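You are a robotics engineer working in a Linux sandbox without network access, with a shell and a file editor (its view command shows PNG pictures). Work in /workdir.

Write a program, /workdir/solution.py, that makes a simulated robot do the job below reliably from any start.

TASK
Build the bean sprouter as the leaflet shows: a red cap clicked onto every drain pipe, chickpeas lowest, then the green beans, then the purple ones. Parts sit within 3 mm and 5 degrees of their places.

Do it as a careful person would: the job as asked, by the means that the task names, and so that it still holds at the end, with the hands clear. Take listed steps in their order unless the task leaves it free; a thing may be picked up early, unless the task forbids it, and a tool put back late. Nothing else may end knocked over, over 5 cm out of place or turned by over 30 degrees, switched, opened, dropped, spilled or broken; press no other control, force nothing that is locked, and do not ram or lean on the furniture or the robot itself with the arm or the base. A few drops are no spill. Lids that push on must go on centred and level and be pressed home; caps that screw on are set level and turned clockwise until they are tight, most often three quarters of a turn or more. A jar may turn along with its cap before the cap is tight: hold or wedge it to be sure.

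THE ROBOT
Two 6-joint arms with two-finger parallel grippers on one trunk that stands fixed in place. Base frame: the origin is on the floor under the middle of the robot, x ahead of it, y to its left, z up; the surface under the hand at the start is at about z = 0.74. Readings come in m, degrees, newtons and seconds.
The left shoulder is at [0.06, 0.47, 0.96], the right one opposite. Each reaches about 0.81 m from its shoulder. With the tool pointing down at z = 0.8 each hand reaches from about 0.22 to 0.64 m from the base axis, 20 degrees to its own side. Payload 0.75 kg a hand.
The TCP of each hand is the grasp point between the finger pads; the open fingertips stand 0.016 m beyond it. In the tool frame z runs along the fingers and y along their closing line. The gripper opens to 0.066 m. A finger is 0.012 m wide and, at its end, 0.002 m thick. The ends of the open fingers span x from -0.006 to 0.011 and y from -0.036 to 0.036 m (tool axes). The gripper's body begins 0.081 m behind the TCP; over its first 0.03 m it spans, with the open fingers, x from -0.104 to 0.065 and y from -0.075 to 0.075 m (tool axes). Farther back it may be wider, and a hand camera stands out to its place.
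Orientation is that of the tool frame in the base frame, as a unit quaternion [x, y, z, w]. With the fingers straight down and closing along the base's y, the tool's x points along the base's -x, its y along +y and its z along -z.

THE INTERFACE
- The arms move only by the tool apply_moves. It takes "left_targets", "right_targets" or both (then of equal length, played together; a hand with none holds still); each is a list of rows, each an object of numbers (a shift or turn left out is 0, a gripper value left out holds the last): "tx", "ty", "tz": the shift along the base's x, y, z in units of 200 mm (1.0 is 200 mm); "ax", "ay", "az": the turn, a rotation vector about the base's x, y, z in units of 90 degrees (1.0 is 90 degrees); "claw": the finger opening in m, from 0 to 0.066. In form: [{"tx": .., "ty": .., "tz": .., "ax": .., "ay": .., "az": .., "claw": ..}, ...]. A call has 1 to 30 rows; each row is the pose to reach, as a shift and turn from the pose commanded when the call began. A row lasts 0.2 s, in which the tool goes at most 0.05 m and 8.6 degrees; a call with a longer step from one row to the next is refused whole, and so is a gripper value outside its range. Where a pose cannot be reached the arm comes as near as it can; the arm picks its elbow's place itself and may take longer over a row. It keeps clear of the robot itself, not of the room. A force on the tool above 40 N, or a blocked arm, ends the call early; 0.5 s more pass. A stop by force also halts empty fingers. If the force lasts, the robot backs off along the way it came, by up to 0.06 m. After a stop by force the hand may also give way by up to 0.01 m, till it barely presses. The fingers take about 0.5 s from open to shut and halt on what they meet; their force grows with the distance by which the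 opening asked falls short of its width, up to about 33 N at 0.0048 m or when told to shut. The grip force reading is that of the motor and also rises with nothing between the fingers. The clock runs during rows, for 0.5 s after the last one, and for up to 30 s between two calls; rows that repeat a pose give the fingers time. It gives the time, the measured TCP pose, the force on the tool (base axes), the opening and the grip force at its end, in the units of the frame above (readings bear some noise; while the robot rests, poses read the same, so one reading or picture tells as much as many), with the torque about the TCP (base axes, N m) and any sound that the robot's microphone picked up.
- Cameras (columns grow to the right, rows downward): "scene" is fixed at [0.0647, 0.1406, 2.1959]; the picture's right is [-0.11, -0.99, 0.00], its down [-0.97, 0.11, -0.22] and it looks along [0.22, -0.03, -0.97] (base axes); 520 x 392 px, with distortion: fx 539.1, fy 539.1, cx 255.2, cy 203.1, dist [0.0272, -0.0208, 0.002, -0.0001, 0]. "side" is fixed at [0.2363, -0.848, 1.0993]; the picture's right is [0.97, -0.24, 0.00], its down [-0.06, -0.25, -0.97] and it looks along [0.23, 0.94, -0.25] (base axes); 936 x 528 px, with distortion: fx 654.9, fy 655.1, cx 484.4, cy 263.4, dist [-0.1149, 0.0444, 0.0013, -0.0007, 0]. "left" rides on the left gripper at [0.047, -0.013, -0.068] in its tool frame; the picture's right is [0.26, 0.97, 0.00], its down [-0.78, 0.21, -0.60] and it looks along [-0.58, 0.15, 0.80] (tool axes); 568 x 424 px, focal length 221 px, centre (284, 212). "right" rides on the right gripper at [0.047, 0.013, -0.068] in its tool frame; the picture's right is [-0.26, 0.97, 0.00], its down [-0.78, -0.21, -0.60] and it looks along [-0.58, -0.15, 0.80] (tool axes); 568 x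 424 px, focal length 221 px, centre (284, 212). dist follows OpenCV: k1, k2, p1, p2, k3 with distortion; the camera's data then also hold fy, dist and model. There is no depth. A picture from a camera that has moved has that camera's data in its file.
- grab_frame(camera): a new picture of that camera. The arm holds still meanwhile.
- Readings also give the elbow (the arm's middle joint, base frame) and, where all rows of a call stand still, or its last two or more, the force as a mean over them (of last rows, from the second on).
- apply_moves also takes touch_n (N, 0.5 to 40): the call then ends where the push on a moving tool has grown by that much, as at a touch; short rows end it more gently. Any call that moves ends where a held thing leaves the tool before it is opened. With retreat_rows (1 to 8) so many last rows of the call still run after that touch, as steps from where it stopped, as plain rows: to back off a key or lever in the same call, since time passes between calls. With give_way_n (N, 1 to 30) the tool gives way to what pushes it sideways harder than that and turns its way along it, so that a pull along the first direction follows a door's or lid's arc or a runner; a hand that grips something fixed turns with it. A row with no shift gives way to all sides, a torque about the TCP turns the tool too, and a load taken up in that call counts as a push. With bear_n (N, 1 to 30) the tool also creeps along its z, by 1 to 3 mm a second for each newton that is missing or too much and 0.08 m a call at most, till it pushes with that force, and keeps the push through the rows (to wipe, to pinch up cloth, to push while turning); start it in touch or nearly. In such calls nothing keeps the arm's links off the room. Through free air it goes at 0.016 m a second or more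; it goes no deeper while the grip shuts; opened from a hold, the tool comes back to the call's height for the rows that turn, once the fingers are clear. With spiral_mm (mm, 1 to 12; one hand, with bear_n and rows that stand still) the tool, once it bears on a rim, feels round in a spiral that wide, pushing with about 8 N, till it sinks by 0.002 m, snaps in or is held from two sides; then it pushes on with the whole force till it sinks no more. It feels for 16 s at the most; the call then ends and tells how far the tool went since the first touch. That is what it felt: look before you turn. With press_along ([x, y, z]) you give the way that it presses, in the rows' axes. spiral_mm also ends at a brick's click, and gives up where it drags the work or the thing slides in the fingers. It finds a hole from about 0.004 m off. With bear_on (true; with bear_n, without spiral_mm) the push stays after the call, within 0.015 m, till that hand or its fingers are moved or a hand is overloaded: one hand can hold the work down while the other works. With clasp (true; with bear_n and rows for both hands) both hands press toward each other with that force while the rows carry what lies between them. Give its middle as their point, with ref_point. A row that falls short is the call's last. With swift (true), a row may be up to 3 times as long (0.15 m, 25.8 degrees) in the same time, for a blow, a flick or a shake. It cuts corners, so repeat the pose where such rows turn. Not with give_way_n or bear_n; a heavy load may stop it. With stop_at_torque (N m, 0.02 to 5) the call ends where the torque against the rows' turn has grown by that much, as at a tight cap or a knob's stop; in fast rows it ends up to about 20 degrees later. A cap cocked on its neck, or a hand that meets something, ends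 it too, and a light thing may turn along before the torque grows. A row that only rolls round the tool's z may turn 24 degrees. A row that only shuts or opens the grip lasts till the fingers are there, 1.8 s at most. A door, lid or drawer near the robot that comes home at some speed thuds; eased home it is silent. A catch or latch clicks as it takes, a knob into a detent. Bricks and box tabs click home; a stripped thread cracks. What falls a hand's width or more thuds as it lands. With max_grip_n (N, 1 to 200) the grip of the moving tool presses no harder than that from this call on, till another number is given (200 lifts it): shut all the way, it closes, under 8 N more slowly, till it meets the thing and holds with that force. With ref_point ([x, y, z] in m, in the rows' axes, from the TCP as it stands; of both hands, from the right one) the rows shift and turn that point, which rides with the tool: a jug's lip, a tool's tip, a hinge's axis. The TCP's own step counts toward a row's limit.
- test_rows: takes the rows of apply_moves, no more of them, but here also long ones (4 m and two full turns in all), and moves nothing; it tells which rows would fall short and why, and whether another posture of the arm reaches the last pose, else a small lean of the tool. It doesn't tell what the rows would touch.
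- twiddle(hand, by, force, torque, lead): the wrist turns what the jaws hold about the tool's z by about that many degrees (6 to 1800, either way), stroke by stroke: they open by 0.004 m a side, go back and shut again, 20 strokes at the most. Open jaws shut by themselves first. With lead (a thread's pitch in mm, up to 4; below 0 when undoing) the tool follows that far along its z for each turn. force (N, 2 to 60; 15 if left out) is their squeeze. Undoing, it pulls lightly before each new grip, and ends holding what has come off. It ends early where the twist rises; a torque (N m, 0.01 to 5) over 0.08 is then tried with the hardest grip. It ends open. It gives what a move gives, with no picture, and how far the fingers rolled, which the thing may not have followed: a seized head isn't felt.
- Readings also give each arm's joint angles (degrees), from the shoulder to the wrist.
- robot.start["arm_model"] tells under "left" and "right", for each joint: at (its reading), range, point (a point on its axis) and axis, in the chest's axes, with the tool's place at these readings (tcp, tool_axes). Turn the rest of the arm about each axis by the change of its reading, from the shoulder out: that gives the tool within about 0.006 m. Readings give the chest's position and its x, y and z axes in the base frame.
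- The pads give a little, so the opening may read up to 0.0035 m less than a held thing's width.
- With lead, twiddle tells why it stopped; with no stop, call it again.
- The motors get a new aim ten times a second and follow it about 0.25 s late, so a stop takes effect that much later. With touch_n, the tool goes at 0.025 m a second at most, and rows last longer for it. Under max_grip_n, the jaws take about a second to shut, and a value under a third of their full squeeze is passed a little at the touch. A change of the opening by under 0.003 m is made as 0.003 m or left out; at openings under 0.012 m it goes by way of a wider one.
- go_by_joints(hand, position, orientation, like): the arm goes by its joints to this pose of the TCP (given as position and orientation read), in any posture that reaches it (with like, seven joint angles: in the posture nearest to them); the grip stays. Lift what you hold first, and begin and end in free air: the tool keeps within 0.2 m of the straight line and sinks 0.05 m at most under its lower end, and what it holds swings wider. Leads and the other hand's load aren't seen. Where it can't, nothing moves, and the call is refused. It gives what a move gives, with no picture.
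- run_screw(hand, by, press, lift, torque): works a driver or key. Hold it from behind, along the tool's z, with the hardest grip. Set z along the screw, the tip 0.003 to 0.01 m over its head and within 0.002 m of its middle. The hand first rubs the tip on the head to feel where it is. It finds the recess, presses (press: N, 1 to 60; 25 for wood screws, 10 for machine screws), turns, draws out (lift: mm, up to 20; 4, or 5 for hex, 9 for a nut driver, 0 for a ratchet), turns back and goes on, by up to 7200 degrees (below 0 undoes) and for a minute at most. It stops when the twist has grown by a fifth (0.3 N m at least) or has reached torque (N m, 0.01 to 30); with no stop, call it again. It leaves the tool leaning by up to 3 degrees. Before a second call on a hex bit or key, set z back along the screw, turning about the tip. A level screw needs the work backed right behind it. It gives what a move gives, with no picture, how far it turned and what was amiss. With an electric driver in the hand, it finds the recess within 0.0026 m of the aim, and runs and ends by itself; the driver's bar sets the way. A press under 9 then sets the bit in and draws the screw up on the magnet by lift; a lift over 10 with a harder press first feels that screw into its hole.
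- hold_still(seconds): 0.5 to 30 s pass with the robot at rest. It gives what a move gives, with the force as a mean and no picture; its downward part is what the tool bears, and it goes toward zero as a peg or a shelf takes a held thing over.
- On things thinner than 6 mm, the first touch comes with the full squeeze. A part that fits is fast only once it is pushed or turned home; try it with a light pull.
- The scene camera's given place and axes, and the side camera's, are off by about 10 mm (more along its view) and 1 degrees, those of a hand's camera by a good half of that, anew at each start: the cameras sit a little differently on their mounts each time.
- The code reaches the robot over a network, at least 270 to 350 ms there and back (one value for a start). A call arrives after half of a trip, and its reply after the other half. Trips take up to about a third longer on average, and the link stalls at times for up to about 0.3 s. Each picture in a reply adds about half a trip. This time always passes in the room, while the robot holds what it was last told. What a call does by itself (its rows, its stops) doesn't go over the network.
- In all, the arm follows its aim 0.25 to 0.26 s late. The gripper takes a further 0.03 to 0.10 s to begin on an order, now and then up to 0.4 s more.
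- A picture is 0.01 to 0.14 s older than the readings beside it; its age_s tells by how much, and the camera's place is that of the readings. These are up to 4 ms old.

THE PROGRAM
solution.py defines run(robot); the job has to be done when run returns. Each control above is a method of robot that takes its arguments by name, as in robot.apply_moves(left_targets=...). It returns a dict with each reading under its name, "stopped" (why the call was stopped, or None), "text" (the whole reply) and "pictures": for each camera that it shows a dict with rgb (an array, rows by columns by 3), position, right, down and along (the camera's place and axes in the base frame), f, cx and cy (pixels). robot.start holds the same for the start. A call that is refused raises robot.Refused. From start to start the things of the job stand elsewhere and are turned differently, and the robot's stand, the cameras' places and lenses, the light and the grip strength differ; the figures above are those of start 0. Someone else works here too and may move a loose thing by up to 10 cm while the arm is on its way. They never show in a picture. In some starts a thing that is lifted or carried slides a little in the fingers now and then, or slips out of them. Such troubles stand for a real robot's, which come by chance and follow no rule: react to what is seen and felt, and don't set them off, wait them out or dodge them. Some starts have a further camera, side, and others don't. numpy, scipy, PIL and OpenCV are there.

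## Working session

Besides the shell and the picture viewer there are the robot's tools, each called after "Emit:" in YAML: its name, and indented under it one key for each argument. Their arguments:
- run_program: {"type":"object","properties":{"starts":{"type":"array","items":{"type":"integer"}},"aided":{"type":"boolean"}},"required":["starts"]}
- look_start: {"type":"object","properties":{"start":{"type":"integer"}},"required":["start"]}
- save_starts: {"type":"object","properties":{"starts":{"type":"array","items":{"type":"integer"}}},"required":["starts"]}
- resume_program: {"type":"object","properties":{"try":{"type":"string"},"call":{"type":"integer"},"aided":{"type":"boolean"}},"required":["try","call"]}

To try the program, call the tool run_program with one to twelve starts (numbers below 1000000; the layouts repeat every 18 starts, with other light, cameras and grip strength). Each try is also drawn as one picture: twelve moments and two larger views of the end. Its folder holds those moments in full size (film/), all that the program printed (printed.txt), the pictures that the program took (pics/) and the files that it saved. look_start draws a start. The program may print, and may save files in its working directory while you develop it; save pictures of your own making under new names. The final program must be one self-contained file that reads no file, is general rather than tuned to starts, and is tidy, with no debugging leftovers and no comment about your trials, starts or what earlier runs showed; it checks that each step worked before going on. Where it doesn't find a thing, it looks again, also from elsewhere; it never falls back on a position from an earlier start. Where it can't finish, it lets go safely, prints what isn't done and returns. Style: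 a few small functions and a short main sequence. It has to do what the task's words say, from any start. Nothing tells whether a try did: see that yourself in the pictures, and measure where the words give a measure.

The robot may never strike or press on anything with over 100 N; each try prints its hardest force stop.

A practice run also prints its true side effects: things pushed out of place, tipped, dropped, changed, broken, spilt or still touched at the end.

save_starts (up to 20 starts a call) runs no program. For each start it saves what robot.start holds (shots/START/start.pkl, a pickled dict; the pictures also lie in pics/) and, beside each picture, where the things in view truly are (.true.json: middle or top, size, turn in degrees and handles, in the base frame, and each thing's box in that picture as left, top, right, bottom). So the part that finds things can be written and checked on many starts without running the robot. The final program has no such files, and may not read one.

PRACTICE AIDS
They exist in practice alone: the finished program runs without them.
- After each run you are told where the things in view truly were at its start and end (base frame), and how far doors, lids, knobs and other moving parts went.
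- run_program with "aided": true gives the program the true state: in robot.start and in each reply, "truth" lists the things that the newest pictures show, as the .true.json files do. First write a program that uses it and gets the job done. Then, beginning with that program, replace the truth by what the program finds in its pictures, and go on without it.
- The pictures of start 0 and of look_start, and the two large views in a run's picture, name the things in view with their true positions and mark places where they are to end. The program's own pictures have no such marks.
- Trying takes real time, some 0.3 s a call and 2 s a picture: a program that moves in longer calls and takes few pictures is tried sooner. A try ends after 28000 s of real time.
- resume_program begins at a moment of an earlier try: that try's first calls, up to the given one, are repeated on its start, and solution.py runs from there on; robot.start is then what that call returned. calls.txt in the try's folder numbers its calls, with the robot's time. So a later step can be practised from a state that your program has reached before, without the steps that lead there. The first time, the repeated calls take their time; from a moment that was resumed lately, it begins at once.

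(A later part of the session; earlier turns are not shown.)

Emit:
run_program:
  starts: [217,221,222,224,228,229,231,232,233,242,246,250]
  aided: true

```text
start 217: the program ran to its end; ended at 1769 s after 685 calls; force stops 0; side effects: none; picture: runs/036_start217/film.png
truly, at the start (base frame, m): sprouter base middle [0.511, 0.06, 0.762], turned -89.0 degrees; sprouter tier middle [0.567, 0.473, 0.771], turned -85.0 degrees; chickpea sieve middle [0.545, -0.103, 0.766], turned -89.0 degrees; sprouter tier middle [0.557, 0.238, 0.774], turned -90.0 degrees; mung bean sieve middle [0.56, -0.277, 0.766], turned -100.0 degrees; sprouter tier middle [0.412, 0.382, 0.774], turned -90.0 degrees; adzuki bean sieve middle [0.43, -0.073, 0.766], turned -81.0 degrees; water tank middle [0.409, 0.217, 0.774], turned -107.0 degrees; sprouter lid middle [0.41, -0.211, 0.77], turned -166.0 degrees; siphon cap middle [0.297, 0.374, 0.761], turned 6.0 degrees; siphon cap middle [0.293, 0.303, 0.761], turned 35.0 degrees; siphon cap middle [0.283, -0.206, 0.761], turned -163.0 degrees; siphon cap middle [0.325, -0.352, 0.749], turned -140.0 degrees; dark bamboo board middle [0.446, -0.176, 0.75], turned -89.0 degrees; light bamboo board middle [0.457, 0.31, 0.75], turned -90.0 degrees
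truly, at the end (base frame, m): sprouter base middle [0.324, 0.047, 0.762], turned -84.0 degrees; sprouter tier middle [0.323, 0.049, 0.877], turned -165.0 degrees; chickpea sieve middle [0.323, 0.048, 0.797], turned -45.0 degrees; sprouter tier middle [0.323, 0.047, 0.801], turned -117.0 degrees; mung bean sieve middle [0.323, 0.048, 0.835], turned -67.0 degrees; sprouter tier middle [0.323, 0.048, 0.839], turned -86.0 degrees; adzuki bean sieve middle [0.323, 0.05, 0.873], turned -85.0 degrees; water tank middle [0.323, 0.048, 0.915], turned -112.0 degrees; sprouter lid middle [0.322, 0.048, 0.949], turned -82.0 degrees; siphon cap middle [0.323, 0.049, 0.871], turned 44.0 degrees; siphon cap middle [0.323, 0.048, 0.909], turned 18.0 degrees; siphon cap middle [0.323, 0.047, 0.795], turned 56.0 degrees; siphon cap middle [0.323, 0.048, 0.833], turned -51.0 degrees
Trouble with the calibration: a part has been moved.
Trouble with the cap: the cap has turned.
calls 685 pics 178 real 3807

start 221: the program ran to its end; ended at 1686 s after 619 calls; force stops 0; side effects: none; picture: runs/036_start221/film.png
truly, at the start (base frame, m): sprouter base middle [0.529, -0.141, 0.762], turned -90.0 degrees; sprouter tier middle [0.536, 0.249, 0.773], turned -107.0 degrees; chickpea sieve middle [0.523, -0.278, 0.766], turned -176.0 degrees; sprouter tier middle [0.54, 0.026, 0.774], turned -91.0 degrees; mung bean sieve middle [0.611, -0.471, 0.766], turned 114.0 degrees; sprouter tier middle [0.396, 0.171, 0.774], turned -91.0 degrees; adzuki bean sieve middle [0.412, -0.308, 0.766], turned -90.0 degrees; water tank middle [0.395, 0.027, 0.774], turned -91.0 degrees; sprouter lid middle [0.412, -0.452, 0.77], turned -90.0 degrees; siphon cap middle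 [0.391, 0.272, 0.749], turned 61.0 degrees; siphon cap middle [0.306, 0.257, 0.749], turned 74.0 degrees; siphon cap middle [0.547, -0.36, 0.761], turned -12.0 degrees; siphon cap middle [0.299, -0.354, 0.761], turned -177.0 degrees; light bamboo board middle [0.441, 0.099, 0.75], turned -91.0 degrees; dark bamboo board middle [0.457, -0.38, 0.75], turned -90.0 degrees
truly, at the end (base frame, m): sprouter base middle [0.321, -0.125, 0.762], turned -97.0 degrees; sprouter tier middle [0.321, -0.126, 0.877], turned 157.0 degrees; chickpea sieve middle [0.323, -0.125, 0.797], turned -150.0 degrees; sprouter tier middle [0.322, -0.126, 0.839], turned -128.0 degrees; mung bean sieve middle [0.321, -0.126, 0.835], turned 161.0 degrees; sprouter tier middle [0.322, -0.125, 0.801], turned -69.0 degrees; adzuki bean sieve middle [0.321, -0.125, 0.873], turned -54.0 degrees; water tank middle [0.32, -0.126, 0.915], turned -106.0 degrees; sprouter lid middle [0.32, -0.127, 0.949], turned -34.0 degrees; siphon cap middle [0.32, -0.126, 0.909], turned 6.0 degrees; siphon cap middle [0.321, -0.126, 0.871], turned 74.0 degrees; siphon cap middle [0.322, -0.126, 0.833], turned -26.0 degrees; siphon cap middle [0.322, -0.125, 0.795], turned 149.0 degrees
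Trouble with the cap: the fingers do not get down to the cap.
calls 619 pics 153 real 3596

start 222: the program ran to its end; ended at 1763 s after 675 calls; force stops 1, the hardest at 40 N; side effects: none; picture: runs/036_start222/film.png
truly, at the start (base frame, m): sprouter base middle [0.524, -0.034, 0.762], turned 17.0 degrees; sprouter tier middle [0.637, 0.335, 0.772], turned -118.0 degrees; chickpea sieve middle [0.552, -0.223, 0.766], turned -19.0 degrees; sprouter tier middle [0.557, 0.138, 0.774], turned -90.0 degrees; mung bean sieve middle [0.588, -0.362, 0.766], turned 147.0 degrees; sprouter tier middle [0.412, 0.282, 0.774], turned -90.0 degrees; adzuki bean sieve middle [0.428, -0.2, 0.766], turned -90.0 degrees; water tank middle [0.412, 0.138, 0.774], turned -90.0 degrees; sprouter lid middle [0.434, -0.39, 0.77], turned 98.0 degrees; siphon cap middle [0.302, 0.344, 0.761], turned 143.0 degrees; siphon cap middle [0.31, 0.184, 0.761], turned -19.0 degrees; siphon cap middle [0.355, -0.196, 0.761], turned -41.0 degrees; siphon cap middle [0.322, -0.41, 0.761], turned -20.0 degrees; light bamboo board middle [0.457, 0.21, 0.75], turned -90.0 degrees; dark bamboo board middle [0.473, -0.272, 0.75], turned -90.0 degrees
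truly, at the end (base frame, m): sprouter base middle [0.342, -0.015, 0.762], turned 11.0 degrees; sprouter tier middle [0.342, -0.016, 0.877], turned -176.0 degrees; chickpea sieve middle [0.341, -0.015, 0.797], turned 4.0 degrees; sprouter tier middle [0.341, -0.015, 0.801], turned -98.0 degrees; mung bean sieve middle [0.341, -0.016, 0.835], turned -164.0 degrees; sprouter tier middle [0.342, -0.016, 0.839], turned -61.0 degrees; adzuki bean sieve middle [0.342, -0.016, 0.873], turned -76.0 degrees; water tank middle [0.343, -0.015, 0.915], turned -120.0 degrees; sprouter lid middle [0.342, -0.014, 0.949], turned -83.0 degrees; siphon cap middle [0.343, -0.015, 0.909], turned 98.0 degrees; siphon cap middle [0.342, -0.016, 0.833], turned 132.0 degrees; siphon cap middle [0.341, -0.015, 0.795], turned -76.0 degrees; siphon cap middle [0.342, -0.016, 0.871], turned 150.0 degrees
Trouble with the calibration: a part has been moved.
calls 675 pics 175 real 3857

start 224: the program ran to its end; ended at 1658 s after 615 calls; force stops 0; side effects: none; picture: runs/036_start224/film.png
truly, at the start (base frame, m): sprouter base middle [0.485, 0.063, 0.762], turned 78.0 degrees; sprouter tier middle [0.607, 0.382, 0.774], turned -90.0 degrees; chickpea sieve middle [0.607, -0.108, 0.766], turned -90.0 degrees; sprouter tier middle [0.607, 0.238, 0.774], turned -90.0 degrees; mung bean sieve middle [0.658, -0.295, 0.766], turned -47.0 degrees; sprouter tier middle [0.439, 0.446, 0.774], turned -144.0 degrees; adzuki bean sieve middle [0.462, -0.108, 0.766], turned -90.0 degrees; water tank middle [0.456, 0.278, 0.774], turned 104.0 degrees; sprouter lid middle [0.476, -0.255, 0.77], turned -137.0 degrees; siphon cap middle [0.581, 0.471, 0.749], turned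 -2.0 degrees; siphon cap middle [0.362, 0.23, 0.764], turned -90.0 degrees; siphon cap middle [0.349, -0.128, 0.761], turned -124.0 degrees; siphon cap middle [0.342, -0.277, 0.761], turned 118.0 degrees; dark bamboo board middle [0.507, -0.18, 0.75], turned -90.0 degrees; light bamboo board middle [0.507, 0.31, 0.75], turned -90.0 degrees
truly, at the end (base frame, m): sprouter base middle [0.381, 0.042, 0.762], turned 77.0 degrees; sprouter tier middle [0.38, 0.041, 0.839], turned -135.0 degrees; chickpea sieve middle [0.379, 0.041, 0.797], turned -58.0 degrees; sprouter tier middle [0.38, 0.042, 0.801], turned -132.0 degrees; mung bean sieve middle [0.381, 0.041, 0.835], turned 0.0 degrees; sprouter tier middle [0.38, 0.04, 0.877], turned -149.0 degrees; adzuki bean sieve middle [0.38, 0.04, 0.873], turned -97.0 degrees; water tank middle [0.38, 0.04, 0.915], turned 102.0 degrees; sprouter lid middle [0.38, 0.04, 0.949], turned -167.0 degrees; siphon cap middle [0.38, 0.04, 0.909], turned 35.0 degrees; siphon cap middle [0.38, 0.042, 0.795], turned -116.0 degrees; siphon cap middle [0.38, 0.041, 0.833], turned 21.0 degrees; siphon cap middle [0.38, 0.04, 0.871], turned -91.0 degrees
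calls 615 pics 149 real 3602

start 228: the program ran to its end; ended at 1465 s after 560 calls; force stops 0; side effects: none; picture: runs/036_start228/film.png
truly, at the start (base frame, m): sprouter base middle [0.497, -0.045, 0.762], turned 101.0 degrees; sprouter tier middle [0.582, 0.349, 0.774], turned 6.0 degrees; chickpea sieve middle [0.533, -0.26, 0.766], turned 178.0 degrees; sprouter tier middle [0.557, 0.138, 0.774], turned -90.0 degrees; mung bean sieve middle [0.609, -0.392, 0.766], turned -157.0 degrees; sprouter tier middle [0.412, 0.282, 0.774], turned -90.0 degrees; adzuki bean sieve middle [0.368, -0.216, 0.766], turned 88.0 degrees; water tank middle [0.412, 0.138, 0.774], turned -90.0 degrees; sprouter lid middle [0.402, -0.39, 0.77], turned 166.0 degrees; siphon cap middle [0.374, 0.371, 0.749], turned -41.0 degrees; siphon cap middle [0.294, 0.228, 0.761], turned 64.0 degrees; siphon cap middle [0.263, -0.251, 0.752], turned 175.0 degrees; siphon cap middle [0.303, -0.447, 0.749], turned -4.0 degrees; light bamboo board middle [0.457, 0.21, 0.75], turned -90.0 degrees; dark bamboo board middle [0.457, -0.28, 0.75], turned -90.0 degrees; sprouter leaflet middle [0.771, -0.028, 0.873], turned -90.0 degrees
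truly, at the end (base frame, m): sprouter base middle [0.336, -0.013, 0.762], turned 93.0 degrees; sprouter tier middle [0.335, -0.013, 0.877], turned -66.0 degrees; chickpea sieve middle [0.335, -0.012, 0.797], turned -151.0 degrees; sprouter tier middle [0.335, -0.012, 0.839], turned -103.0 degrees; mung bean sieve middle [0.336, -0.011, 0.835], turned -118.0 degrees; sprouter tier middle [0.336, -0.013, 0.801], turned -163.0 degrees; adzuki bean sieve middle [0.335, -0.012, 0.873], turned 88.0 degrees; water tank middle [0.336, -0.013, 0.915], turned -99.0 degrees; sprouter lid middle [0.335, -0.013, 0.949], turned -8.0 degrees; siphon cap middle [0.335, -0.012, 0.833], turned -178.0 degrees; siphon cap middle [0.335, -0.013, 0.871], turned 74.0 degrees; siphon cap middle [0.336, -0.013, 0.795], turned 96.0 degrees; siphon cap middle [0.336, -0.013, 0.909], turned -79.0 degrees
calls 560 pics 139 real 3377

start 229: the program ran to its end; ended at 1550 s after 598 calls; force stops 0; side effects: none; picture: runs/036_start229/film.png
truly, at the start (base frame, m): sprouter base middle [0.544, 0.065, 0.762], turned -86.0 degrees; sprouter tier middle [0.556, 0.477, 0.77], turned -13.0 degrees; chickpea sieve middle [0.557, -0.113, 0.766], turned -90.0 degrees; sprouter tier middle [0.557, 0.238, 0.774], turned -90.0 degrees; mung bean sieve middle [0.615, -0.27, 0.766], turned 139.0 degrees; sprouter tier middle [0.361, 0.451, 0.774], turned 88.0 degrees; adzuki bean sieve middle [0.387, -0.086, 0.766], turned 24.0 degrees; water tank middle [0.412, 0.238, 0.774], turned -90.0 degrees; sprouter lid middle [0.412, -0.257, 0.77], turned -90.0 degrees; siphon cap middle [0.316, 0.356, 0.761], turned -38.0 degrees; siphon cap middle [0.521, 0.352, 0.761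], turned -97.0 degrees; siphon cap middle [0.295, -0.102, 0.761], turned 153.0 degrees; siphon cap middle [0.297, -0.25, 0.761], turned 81.0 degrees; dark bamboo board middle [0.457, -0.185, 0.75], turned -90.0 degrees; light bamboo board middle [0.457, 0.31, 0.75], turned -90.0 degrees; sprouter leaflet middle [0.761, 0.162, 0.873], turned -90.0 degrees
truly, at the end (base frame, m): sprouter base middle [0.337, 0.035, 0.762], turned -82.0 degrees; sprouter tier middle [0.338, 0.034, 0.877], turned -77.0 degrees; chickpea sieve middle [0.336, 0.034, 0.797], turned -83.0 degrees; sprouter tier middle [0.337, 0.034, 0.801], turned -119.0 degrees; mung bean sieve middle [0.337, 0.034, 0.835], turned 179.0 degrees; sprouter tier middle [0.337, 0.034, 0.839], turned 72.0 degrees; adzuki bean sieve middle [0.338, 0.035, 0.873], turned -3.0 degrees; water tank middle [0.337, 0.034, 0.915], turned -120.0 degrees; sprouter lid middle [0.337, 0.035, 0.949], turned 7.0 degrees; siphon cap middle [0.337, 0.034, 0.795], turned -60.0 degrees; siphon cap middle [0.337, 0.034, 0.833], turned 24.0 degrees; siphon cap middle [0.338, 0.034, 0.871], turned 54.0 degrees; siphon cap middle [0.337, 0.034, 0.909], turned -105.0 degrees
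Trouble with the base: the fingers do not get down to the base.
calls 598 pics 144 real 3508

start 231: the program ran to its end; ended at 1507 s after 573 calls; force stops 0; side effects: none; picture: runs/036_start231/film.png
truly, at the start (base frame, m): sprouter base middle [0.559, 0.048, 0.762], turned 2.0 degrees; sprouter tier middle [0.594, 0.447, 0.774], turned 72.0 degrees; chickpea sieve middle [0.537, -0.108, 0.766], turned 94.0 degrees; sprouter tier middle [0.549, 0.236, 0.774], turned -86.0 degrees; mung bean sieve middle [0.557, -0.252, 0.766], turned -90.0 degrees; sprouter tier middle [0.395, 0.37, 0.774], turned -86.0 degrees; adzuki bean sieve middle [0.412, -0.108, 0.766], turned -90.0 degrees; water tank middle [0.404, 0.227, 0.774], turned -86.0 degrees; sprouter lid middle [0.412, -0.252, 0.77], turned -90.0 degrees; siphon cap middle [0.341, 0.467, 0.752], turned 94.0 degrees; siphon cap middle [0.282, 0.267, 0.761], turned 127.0 degrees; siphon cap middle [0.316, -0.121, 0.761], turned 77.0 degrees; siphon cap middle [0.439, -0.368, 0.749], turned -156.0 degrees; light bamboo board middle [0.445, 0.302, 0.75], turned -86.0 degrees; dark bamboo board middle [0.457, -0.18, 0.75], turned -90.0 degrees; sprouter leaflet middle [0.773, 0.058, 0.873], turned -83.0 degrees
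truly, at the end (base frame, m): sprouter base middle [0.331, 0.041, 0.762], turned 5.0 degrees; sprouter tier middle [0.33, 0.038, 0.877], turned 17.0 degrees; chickpea sieve middle [0.331, 0.04, 0.797], turned 97.0 degrees; sprouter tier middle [0.332, 0.04, 0.801], turned -121.0 degrees; mung bean sieve middle [0.331, 0.039, 0.835], turned -62.0 degrees; sprouter tier middle [0.331, 0.038, 0.839], turned -100.0 degrees; adzuki bean sieve middle [0.331, 0.039, 0.873], turned -96.0 degrees; water tank middle [0.331, 0.038, 0.915], turned -86.0 degrees; sprouter lid middle [0.33, 0.039, 0.949], turned 5.0 degrees; siphon cap middle [0.331, 0.038, 0.833], turned 49.0 degrees; siphon cap middle [0.33, 0.038, 0.871], turned 15.0 degrees; siphon cap middle [0.332, 0.04, 0.795], turned 21.0 degrees; siphon cap middle [0.331, 0.038, 0.909], turned 95.0 degrees
calls 573 pics 143 real 3424

start 232: the program ran to its end; ended at 1553 s after 602 calls; force stops 0; side effects: none; picture: runs/036_start232/film.png
truly, at the start (base frame, m): sprouter base middle [0.533, 0.066, 0.762], turned -90.0 degrees; sprouter tier middle [0.578, 0.467, 0.774], turned -146.0 degrees; chickpea sieve middle [0.519, -0.139, 0.766], turned 176.0 degrees; sprouter tier middle [0.554, 0.248, 0.774], turned -85.0 degrees; mung bean sieve middle [0.571, -0.287, 0.766], turned -155.0 degrees; sprouter tier middle [0.381, 0.432, 0.774], turned 171.0 degrees; adzuki bean sieve middle [0.395, -0.099, 0.766], turned -88.0 degrees; water tank middle [0.409, 0.235, 0.774], turned -85.0 degrees; sprouter lid middle [0.4, -0.243, 0.77], turned -88.0 degrees; siphon cap middle [0.285, 0.44, 0.761], turned 66.0 degrees; siphon cap middle [0.343, 0.331, 0.761], turned 52.0 degrees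; siphon cap middle [0.287, -0.127, 0.761], turned -2.0 degrees; siphon cap middle [0.287, -0.276, 0.761], turned -27.0 degrees; light bamboo board middle [0.448, 0.311, 0.75], turned -85.0 degrees; dark bamboo board middle [0.442, -0.17, 0.75], turned -88.0 degrees
truly, at the end (base frame, m): sprouter base middle [0.323, 0.05, 0.762], turned -85.0 degrees; sprouter tier middle [0.323, 0.051, 0.877], turned 155.0 degrees; chickpea sieve middle [0.323, 0.052, 0.797], turned -175.0 degrees; sprouter tier middle [0.323, 0.051, 0.801], turned -125.0 degrees; mung bean sieve middle [0.323, 0.051, 0.835], turned -167.0 degrees; sprouter tier middle [0.323, 0.051, 0.839], turned 137.0 degrees; adzuki bean sieve middle [0.324, 0.052, 0.873], turned -126.0 degrees; water tank middle [0.324, 0.051, 0.915], turned -100.0 degrees; sprouter lid middle [0.324, 0.053, 0.949], turned 9.0 degrees; siphon cap middle [0.323, 0.051, 0.871], turned -7.0 degrees; siphon cap middle [0.323, 0.051, 0.833], turned -6.0 degrees; siphon cap middle [0.323, 0.051, 0.795], turned 42.0 degrees; siphon cap middle [0.324, 0.051, 0.909], turned -113.0 degrees
Trouble with the base: the base has moved.
calls 602 pics 148 real 3459

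start 233: the program ran to its end; ended at 1511 s after 585 calls; force stops 0; side effects: none; picture: runs/036_start233/film.png
truly, at the start (base frame, m): sprouter base middle [0.506, 0.071, 0.762], turned -104.0 degrees; sprouter tier middle [0.619, 0.425, 0.774], turned 154.0 degrees; chickpea sieve middle [0.55, -0.095, 0.766], turned -82.0 degrees; sprouter tier middle [0.546, 0.254, 0.774], turned -95.0 degrees; mung bean sieve middle [0.548, -0.28, 0.766], turned -140.0 degrees; sprouter tier middle [0.442, 0.416, 0.774], turned 21.0 degrees; adzuki bean sieve middle [0.415, -0.112, 0.766], turned -92.0 degrees; water tank middle [0.401, 0.265, 0.774], turned -95.0 degrees; sprouter lid middle [0.411, -0.256, 0.77], turned -92.0 degrees; siphon cap middle [0.292, 0.33, 0.761], turned -35.0 degrees; siphon cap middle [0.293, 0.233, 0.761], turned 157.0 degrees; siphon cap middle [0.262, -0.061, 0.749], turned -116.0 degrees; siphon cap middle [0.311, -0.261, 0.764], turned -92.0 degrees; light bamboo board middle [0.452, 0.334, 0.75], turned -95.0 degrees; dark bamboo board middle [0.458, -0.185, 0.75], turned -92.0 degrees
truly, at the end (base frame, m): sprouter base middle [0.33, 0.047, 0.762], turned -100.0 degrees; sprouter tier middle [0.329, 0.047, 0.877], turned 92.0 degrees; chickpea sieve middle [0.33, 0.046, 0.797], turned -47.0 degrees; sprouter tier middle [0.33, 0.047, 0.801], turned -134.0 degrees; mung bean sieve middle [0.33, 0.047, 0.835], turned -124.0 degrees; sprouter tier middle [0.33, 0.047, 0.839], turned 3.0 degrees; adzuki bean sieve middle [0.33, 0.048, 0.873], turned -95.0 degrees; water tank middle [0.33, 0.047, 0.915], turned -104.0 degrees; sprouter lid middle [0.329, 0.045, 0.949], turned -121.0 degrees; siphon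 cap middle [0.329, 0.047, 0.871], turned 27.0 degrees; siphon cap middle [0.33, 0.047, 0.833], turned 71.0 degrees; siphon cap middle [0.33, 0.047, 0.795], turned 20.0 degrees; siphon cap middle [0.33, 0.047, 0.909], turned 53.0 degrees
calls 585 pics 144 real 3254

start 242: the program ran to its end; ended at 1649 s after 608 calls; force stops 0; side effects: none; picture: runs/036_start242/film.png
truly, at the start (base frame, m): sprouter base middle [0.485, 0.063, 0.762], turned 78.0 degrees; sprouter tier middle [0.607, 0.382, 0.774], turned -90.0 degrees; chickpea sieve middle [0.607, -0.108, 0.766], turned -90.0 degrees; sprouter tier middle [0.607, 0.238, 0.774], turned -90.0 degrees; mung bean sieve middle [0.658, -0.295, 0.766], turned -47.0 degrees; sprouter tier middle [0.439, 0.446, 0.774], turned -144.0 degrees; adzuki bean sieve middle [0.462, -0.108, 0.766], turned -90.0 degrees; water tank middle [0.456, 0.278, 0.774], turned 104.0 degrees; sprouter lid middle [0.476, -0.255, 0.77], turned -137.0 degrees; siphon cap middle [0.581, 0.471, 0.749], turned -2.0 degrees; siphon cap middle [0.362, 0.23, 0.764], turned -90.0 degrees; siphon cap middle [0.349, -0.128, 0.761], turned -124.0 degrees; siphon cap middle [0.342, -0.277, 0.761], turned 118.0 degrees; dark bamboo board middle [0.507, -0.18, 0.75], turned -90.0 degrees; light bamboo board middle [0.507, 0.31, 0.75], turned -90.0 degrees
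truly, at the end (base frame, m): sprouter base middle [0.387, 0.044, 0.762], turned 83.0 degrees; sprouter tier middle [0.387, 0.045, 0.839], turned -131.0 degrees; chickpea sieve middle [0.385, 0.044, 0.797], turned -66.0 degrees; sprouter tier middle [0.386, 0.044, 0.801], turned -121.0 degrees; mung bean sieve middle [0.387, 0.045, 0.835], turned -10.0 degrees; sprouter tier middle [0.388, 0.044, 0.877], turned -148.0 degrees; adzuki bean sieve middle [0.389, 0.044, 0.873], turned -64.0 degrees; water tank middle [0.388, 0.044, 0.915], turned 55.0 degrees; sprouter lid middle [0.388, 0.043, 0.949], turned -53.0 degrees; siphon cap middle [0.388, 0.044, 0.909], turned 130.0 degrees; siphon cap middle [0.386, 0.044, 0.795], turned -117.0 degrees; siphon cap middle [0.387, 0.045, 0.833], turned 63.0 degrees; siphon cap middle [0.388, 0.044, 0.871], turned -99.0 degrees
calls 608 pics 144 real 3633

start 246: the program ran to its end; ended at 1702 s after 650 calls; force stops 0; side effects: none; picture: runs/036_start246/film.png
truly, at the start (base frame, m): sprouter base middle [0.497, -0.045, 0.762], turned 101.0 degrees; sprouter tier middle [0.582, 0.349, 0.774], turned 6.0 degrees; chickpea sieve middle [0.533, -0.26, 0.766], turned 178.0 degrees; sprouter tier middle [0.557, 0.138, 0.774], turned -90.0 degrees; mung bean sieve middle [0.609, -0.392, 0.766], turned -157.0 degrees; sprouter tier middle [0.412, 0.282, 0.774], turned -90.0 degrees; adzuki bean sieve middle [0.368, -0.216, 0.766], turned 88.0 degrees; water tank middle [0.412, 0.138, 0.774], turned -90.0 degrees; sprouter lid middle [0.402, -0.39, 0.77], turned 166.0 degrees; siphon cap middle [0.374, 0.371, 0.749], turned -41.0 degrees; siphon cap middle [0.294, 0.228, 0.761], turned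 64.0 degrees; siphon cap middle [0.263, -0.251, 0.752], turned 175.0 degrees; siphon cap middle [0.303, -0.447, 0.749], turned -4.0 degrees; light bamboo board middle [0.457, 0.21, 0.75], turned -90.0 degrees; dark bamboo board middle [0.457, -0.28, 0.75], turned -90.0 degrees
truly, at the end (base frame, m): sprouter base middle [0.332, -0.012, 0.762], turned 99.0 degrees; sprouter tier middle [0.333, -0.013, 0.877], turned -38.0 degrees; chickpea sieve middle [0.332, -0.011, 0.797], turned -152.0 degrees; sprouter tier middle [0.332, -0.012, 0.801], turned -120.0 degrees; mung bean sieve middle [0.333, -0.012, 0.835], turned -114.0 degrees; sprouter tier middle [0.333, -0.013, 0.839], turned -156.0 degrees; adzuki bean sieve middle [0.333, -0.013, 0.873], turned 98.0 degrees; water tank middle [0.333, -0.013, 0.915], turned -69.0 degrees; sprouter lid middle [0.333, -0.012, 0.949], turned 93.0 degrees; siphon cap middle [0.333, -0.013, 0.833], turned 113.0 degrees; siphon cap middle [0.333, -0.013, 0.909], turned 99.0 degrees; siphon cap middle [0.332, -0.012, 0.795], turned 101.0 degrees; siphon cap middle [0.333, -0.013, 0.871], turned -40.0 degrees
Trouble with the calibration: a part has been moved.
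calls 650 pics 169 real 3805

start 250: the program ran to its end; ended at 1614 s after 621 calls; force stops 0; side effects: none; picture: runs/036_start250/film.png
truly, at the start (base frame, m): sprouter base middle [0.533, 0.066, 0.762], turned -90.0 degrees; sprouter tier middle [0.578, 0.467, 0.774], turned -146.0 degrees; chickpea sieve middle [0.519, -0.139, 0.766], turned 176.0 degrees; sprouter tier middle [0.554, 0.248, 0.774], turned -85.0 degrees; mung bean sieve middle [0.571, -0.287, 0.766], turned -155.0 degrees; sprouter tier middle [0.382, 0.431, 0.774], turned 171.0 degrees; adzuki bean sieve middle [0.395, -0.099, 0.766], turned -88.0 degrees; water tank middle [0.409, 0.235, 0.774], turned -85.0 degrees; sprouter lid middle [0.399, -0.243, 0.77], turned -88.0 degrees; siphon cap middle [0.285, 0.44, 0.761], turned 66.0 degrees; siphon cap middle [0.343, 0.331, 0.761], turned 52.0 degrees; siphon cap middle [0.287, -0.127, 0.761], turned -2.0 degrees; siphon cap middle [0.287, -0.276, 0.761], turned -27.0 degrees; dark bamboo board middle [0.442, -0.17, 0.75], turned -88.0 degrees; light bamboo board middle [0.448, 0.311, 0.75], turned -85.0 degrees
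truly, at the end (base frame, m): sprouter base middle [0.319, 0.053, 0.762], turned -85.0 degrees; sprouter tier middle [0.32, 0.051, 0.839], turned 163.0 degrees; chickpea sieve middle [0.319, 0.051, 0.797], turned -170.0 degrees; sprouter tier middle [0.32, 0.051, 0.801], turned -104.0 degrees; mung bean sieve middle [0.321, 0.052, 0.835], turned -124.0 degrees; sprouter tier middle [0.319, 0.052, 0.877], turned 142.0 degrees; adzuki bean sieve middle [0.318, 0.053, 0.873], turned -119.0 degrees; water tank middle [0.317, 0.051, 0.915], turned -94.0 degrees; sprouter lid middle [0.317, 0.051, 0.949], turned 13.0 degrees; siphon cap middle [0.319, 0.052, 0.871], turned -7.0 degrees; siphon cap middle [0.32, 0.051, 0.833], turned 27.0 degrees; siphon cap middle [0.32, 0.051, 0.795], turned 71.0 degrees; siphon cap middle [0.317, 0.051, 0.909], turned -110.0 degrees
Trouble with the purple sieve: the right arm was stopped: stopped in row 6 (right hand): the held thing left the tool; the commanded pose is now the measured one.
calls 621 pics 149 real 3512
```

```bash
cd /workdir && cat judge.py | head -40 && cat tr.sh && for s in 217 221 222 224 228 229 231 232 233 242 246 250; do echo "== $s"; grep -n '!!' runs/036_start$s/trace.txt | grep -v click | cut -c1-220 | head -8; done
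```

```text
"""judge.py < text of 'truly, at the end' lines"""
import re,sys,numpy as np
Zs={'sprouter base':[762],'sprouter tier':[801,839,877],'water tank':[915],'sprouter lid':[949],'siphon cap':[795,833,871,909],'chickpea sieve':[797],'mung bean sieve':[835],'adzuki bean sieve':[873]}
for l in sys.stdin:
    P=[(n.strip(),np.array(eval(c))*1000) for n,c in re.findall(r'([a-z ]+) middle (\[[^]]*\])',l) if n.strip() in Zs]
    if not P: continue
    b=[p for n,p in P if n=='sprouter base'][0]
    ok=all(len(z:=sorted(p[2] for n,p in P if n==k))==len(v) and np.abs(np.subtract(z,v)).max()<1.5 for k,v in Zs.items())
    print(l[:4],'heights ok' if ok else 'BAD','worst off axis %.1f'%max(np.hypot(*(p-b)[:2]) for n,p in P))
#!/bin/bash
# tr.sh run_start from to
awk -F'|' -v a=${2:-0} -v b=${3:-99999} '$1+0>=a && $1+0<=b' runs/$1/trace.txt | grep -v -e ' sight ' -e 'adjust cpu' | sed -E 's/ cpu [0-9.]+//; s/ +/ /g; s/\[ /[/g; s/ \]/]/g; s/-0\. /0 /g; s/([0-9])\. /\1 /g; s/([0-9])\.\]/\1]/g; s/^([0-9]+)\|[0-9]+/\1/; s/array//g' | cut -c1-${4:-170}
== 217
168:311|782   !! apply_moves None ['heard: snap']
248:434|1102   !! apply_moves None ['heard: snap']
316:535|1368   !! apply_moves None ['heard: snap']
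385:642|1654   !! apply_moves None ['heard: snap']
== 221
104:184|472   !! apply_moves None ['heard: snap']
186:306|807   !! apply_moves None ['heard: snap']
293:466|1272   !! apply_moves None ['heard: snap']
373:576|1567   !! apply_moves None ['heard: snap']
== 222
77:168|439   !! apply_moves stopped in row 1 (left hand): the force on the tool passed its limit at 40 N (the readings are from after the stop); the commanded pose is now the measured one []
156:294|756   !! apply_moves None ['heard: snap']
246:428|1101   !! apply_moves None ['heard: snap']
315:534|1378   !! apply_moves None ['heard: snap']
382:632|1636   !! apply_moves None ['heard: snap']
== 224
109:194|496   !! apply_moves None ['heard: snap']
189:322|829   !! apply_moves None ['heard: snap']
261:433|1155   !! apply_moves None ['heard: snap']
354:574|1538   !! apply_moves None ['heard: snap']
== 228
91:155|383   !! apply_moves None ['heard: snap']
189:298|752   !! apply_moves None ['heard: snap']
256:398|1026   !! apply_moves None ['heard: snap']
338:519|1351   !! apply_moves None ['heard: snap']
== 229
122:216|534   !! apply_moves None ['heard: snap']
203:334|838   !! apply_moves None ['heard: snap']
272:443|1124   !! apply_moves None ['heard: snap']
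341:549|1408   !! apply_moves None ['heard: snap']
== 231
103:174|436   !! apply_moves None ['heard: snap']
177:282|722   !! apply_moves None ['heard: snap']
259:409|1064   !! apply_moves None ['heard: snap']
339:531|1384   !! apply_moves None ['heard: snap']
== 232
121:209|520   !! apply_moves None ['heard: snap']
202:333|841   !! apply_moves None ['heard: snap']
282:454|1158   !! apply_moves None ['heard: snap']
350:559|1430   !! apply_moves None ['heard: snap']
== 233
104:174|426   !! apply_moves None ['heard: snap']
196:315|785   !! apply_moves None ['heard: snap']
279:440|1126   !! apply_moves None ['heard: snap']
346:544|1396   !! apply_moves None ['heard: snap']
== 242
104:179|454   !! apply_moves None ['heard: snap']
192:318|842   !! apply_moves None ['heard: snap']
259:426|1143   !! apply_moves None ['heard: snap']
351:563|1517   !! apply_moves None ['heard: snap']
== 246
123:230|589   !! apply_moves None ['heard: snap']
217:371|954   !! apply_moves None ['heard: snap']
299:498|1286   !! apply_moves None ['heard: snap']
370:604|1574   !! apply_moves None ['heard: snap']
== 250
106:185|470   !! apply_moves None ['heard: snap']
185:309|781   !! apply_moves None ['heard: snap']
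266:430|1102   !! apply_moves None ['heard: snap']
285:457|1170   !! apply_moves stopped in row 6 (right hand): the held thing left the tool; the commanded pose is now the measured one ['heard: thud']
353:569|1464   !! apply_moves None ['heard: snap']
```

```bash
cd /workdir && sed -n 80,140p hook.py | cut -c1-260
```

```text
    b.boards,b.scene_flaws,b.stack,b.loose=D['boards'],D['scene_flaws'],[Part(**p) for p in D['stack']],[Part(**p) for p in D['loose']]
    for d in D['arms']:
        a=Arm.__new__(Arm); a.__dict__.update(d); a.robot=robot; a.held=a.held and Part(**a.held); a.reply=robot.start; vs_=[]
        for free,focal,centre in d['views']: v=View.__new__(View); v.free,v.focal,v.centre=free,focal,centre; vs_.append(v)
        a.views=vs_; b.arms.append(a)
    return b
wrap('add',lambda r,b,t,bench,k:say('DONE',k,'real %.0f'%(time.time()-T0)),lambda bench,k:(say('STEP',k),snap(bench,k)))
wrap('mount',lambda *a:0,lambda arm,bench:snap(bench,'mount'))
wrap('nestle',lambda r,b,t,s,goal,w,n=5:say('   down',n,off(s,goal),'F',s.reply[s.side+'_force']),None,Arm)
def dump(spy): pickle.dump(dict(log=LOG,calls=CALLS,moves=MOVES,start={k:v for k,v in spy.start.items() if k!='pictures'},extra=EXTRA,snap=SNAP),open('log.pkl','wb'))
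_print=print
def print(*a): _print(*a); say('PRINT',*a)
def devrun(f):
    def run(robot):
        spy=Spy(robot)
        try: f(spy)
        except Exception: print(traceback.format_exc()[-500:])
        dump(spy); print('calls',spy.n,'pics',len(LOG),'real %.0f'%(time.time()-T0))
    return run
run=devrun(run)
```

```bash
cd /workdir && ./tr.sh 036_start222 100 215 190
```

```text
129 STEP base
132 refit right True base [572 -44 762] lean 0.5 q 0.71 err [-5.2 -1.4 -0.1] tilt 0 moved [-0.6 0.7 -0.6] 
134 refit right True base [571 -45 762] lean 0.7 q 0.70 err [-5.6 -1.6 -0.1] tilt 0 moved [-0.4 -0.5 0] 
135 settle 0 [0.4 -1.7 2.1] [0.1 0.2 -0.2]
137 settle 1 [-0.1 -0.9 0.3] [-0.1 0 0.3]
138 grip 0.00 7.80
140 down [2.1 -2.3 -2.9] [-0.4 -0.1 0] False
141 down [2.1 -2.2 0.5] [-0.5 -0.1 0.2] False
142 grip 27.00 26.60
143 release (([331.9, -17.5, 740]), [], 'F', [0.0, -2.0, -0.1])
145 refit right True base [335 -16 762] lean 0.1 q 0.74 err [-5.9 0.1 0.1] tilt 0 moved [3.2 1.5 -0.5] 
145 DONE base real 557
149 refit left True cap [299 347 761] lean 90.0 q 0.87 err [-2.8 3.5 -0.1] tilt 90 moved [12.6 2 8.9] 
153 refit right True cap [314 -410 761] lean 90.2 q 0.96 err [-8 0.1 0.4] tilt 90 moved [-10.8 5.6 9.4] 
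153 plan cap 3.10 left tilt 28
153 plan cap 7.00 None None
158 refit left True cap [298 347 761] lean 90.0 q 0.85 err [-3.7 2.7 0.1] tilt 90 moved [-0.9 -1 0.2] 
161 settle 2 [-0.1 0.7 -0.1] [0.3 0.3 0.2]
167 settle 5 [2.7 -3 3.1] [-0.5 -0.5 -0.1]
168 !! apply_moves stopped in row 1 (left hand): the force on the tool passed its limit at 40 N (the readings are from after the stop); the commanded pose is now the measured one []
168 grip 0.00 16.80
170 held cap [297 348 816] lean 88.1 q 0.83 err [-4.5 3.3 1.3] tilt 89 shift [0.9 -2.6 -1.7] [-0.5 1.1 -1] w 16.80
174 held cap [492 387 771] lean 17.0 q 0.52 err [-4.5 0.4 0.2] tilt 17 shift [0.1 -0.2 -0] [0.1 1.4 0.2] w 16.80
176 down [0.7 2.2 -0] [0.3 -0.1 0.4] False
177 grip 30.96 30.80
178 release (([494.9, 390.4, 743]), ([159.8, 406.3, 3]), 'F', [0.0, -1.1, -0.4])
180 refit left True cap [496 394 752] lean 0.0 q 0.99 err [-4 0.8 0.1] tilt 0 moved [1.1 3.4 -2.9] 
180 plan cap 1.76 right tilt 28
180 plan cap 7.00 None None
186 refit right True cap [314 -410 761] lean 89.9 q 1.00 err [-7.9 -0.3 0.2] tilt 90 moved [0.2 -0.3 -0.3] 
187 settle 0 [1.4 0.3 1.5] [0 -0.3 -0.1]
188 settle 0 [-0.2 -0.6 1] [-0.1 0 0.2]
189 grip 0.00 17.10
191 held cap [313 -411 823] lean 89.5 q 0.91 err [-7.5 -0.1 1.5] tilt 90 shift [0.6 -0.4 -1.3] [0.2 0.3 -0.4] w 17.10
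195 held cap [339 -289 785] lean 6.7 q 0.75 err [-9.7 1.7 -0.1] tilt 8 shift [0 0.3 -0.6] [0.5 0.8 -0.9] w 17.10
197 down [-1.3 -1.1 0.4] [0 0.2 -0.2] False
198 grip 30.35 30.00
199 release (([337.5, -289.9, 754.2]), ([2.4, -274.1, 14.2]), 'F', [-0.5, -2.1, -0.2])
201 refit right True cap [340 -290 764] lean 0.2 q 0.91 err [-7.2 -0.4 0.3] tilt 0 moved [2.3 -0.5 -1.9] 
201 STEP tier
207 refit left True tier [553 138 774] lean 0.5 q 0.61 err [-4.3 -0.3 0.2] tilt 0 moved [0 0.3 0.2] 
207 plan tier 0.40 left tilt 1
211 refit right True base [335 -16 762] lean 0.3 q 0.73 err [-5.8 0.2 0.1] tilt 0 moved [0.1 0 -0.4] TRUE rel [0 0 0] tilt 0
211 stack moved [0.2 0.2 0]
215 refit left True base [335 -14 763] lean 0.1 q 0.65 err [-5.9 1.8 1] tilt 0 moved [-0.2 1.5 0.5] TRUE rel [0 0 0] tilt 0
215 stack moved [-0.3 1.6 0]
215 sway [0 -0] true [0 0]
```

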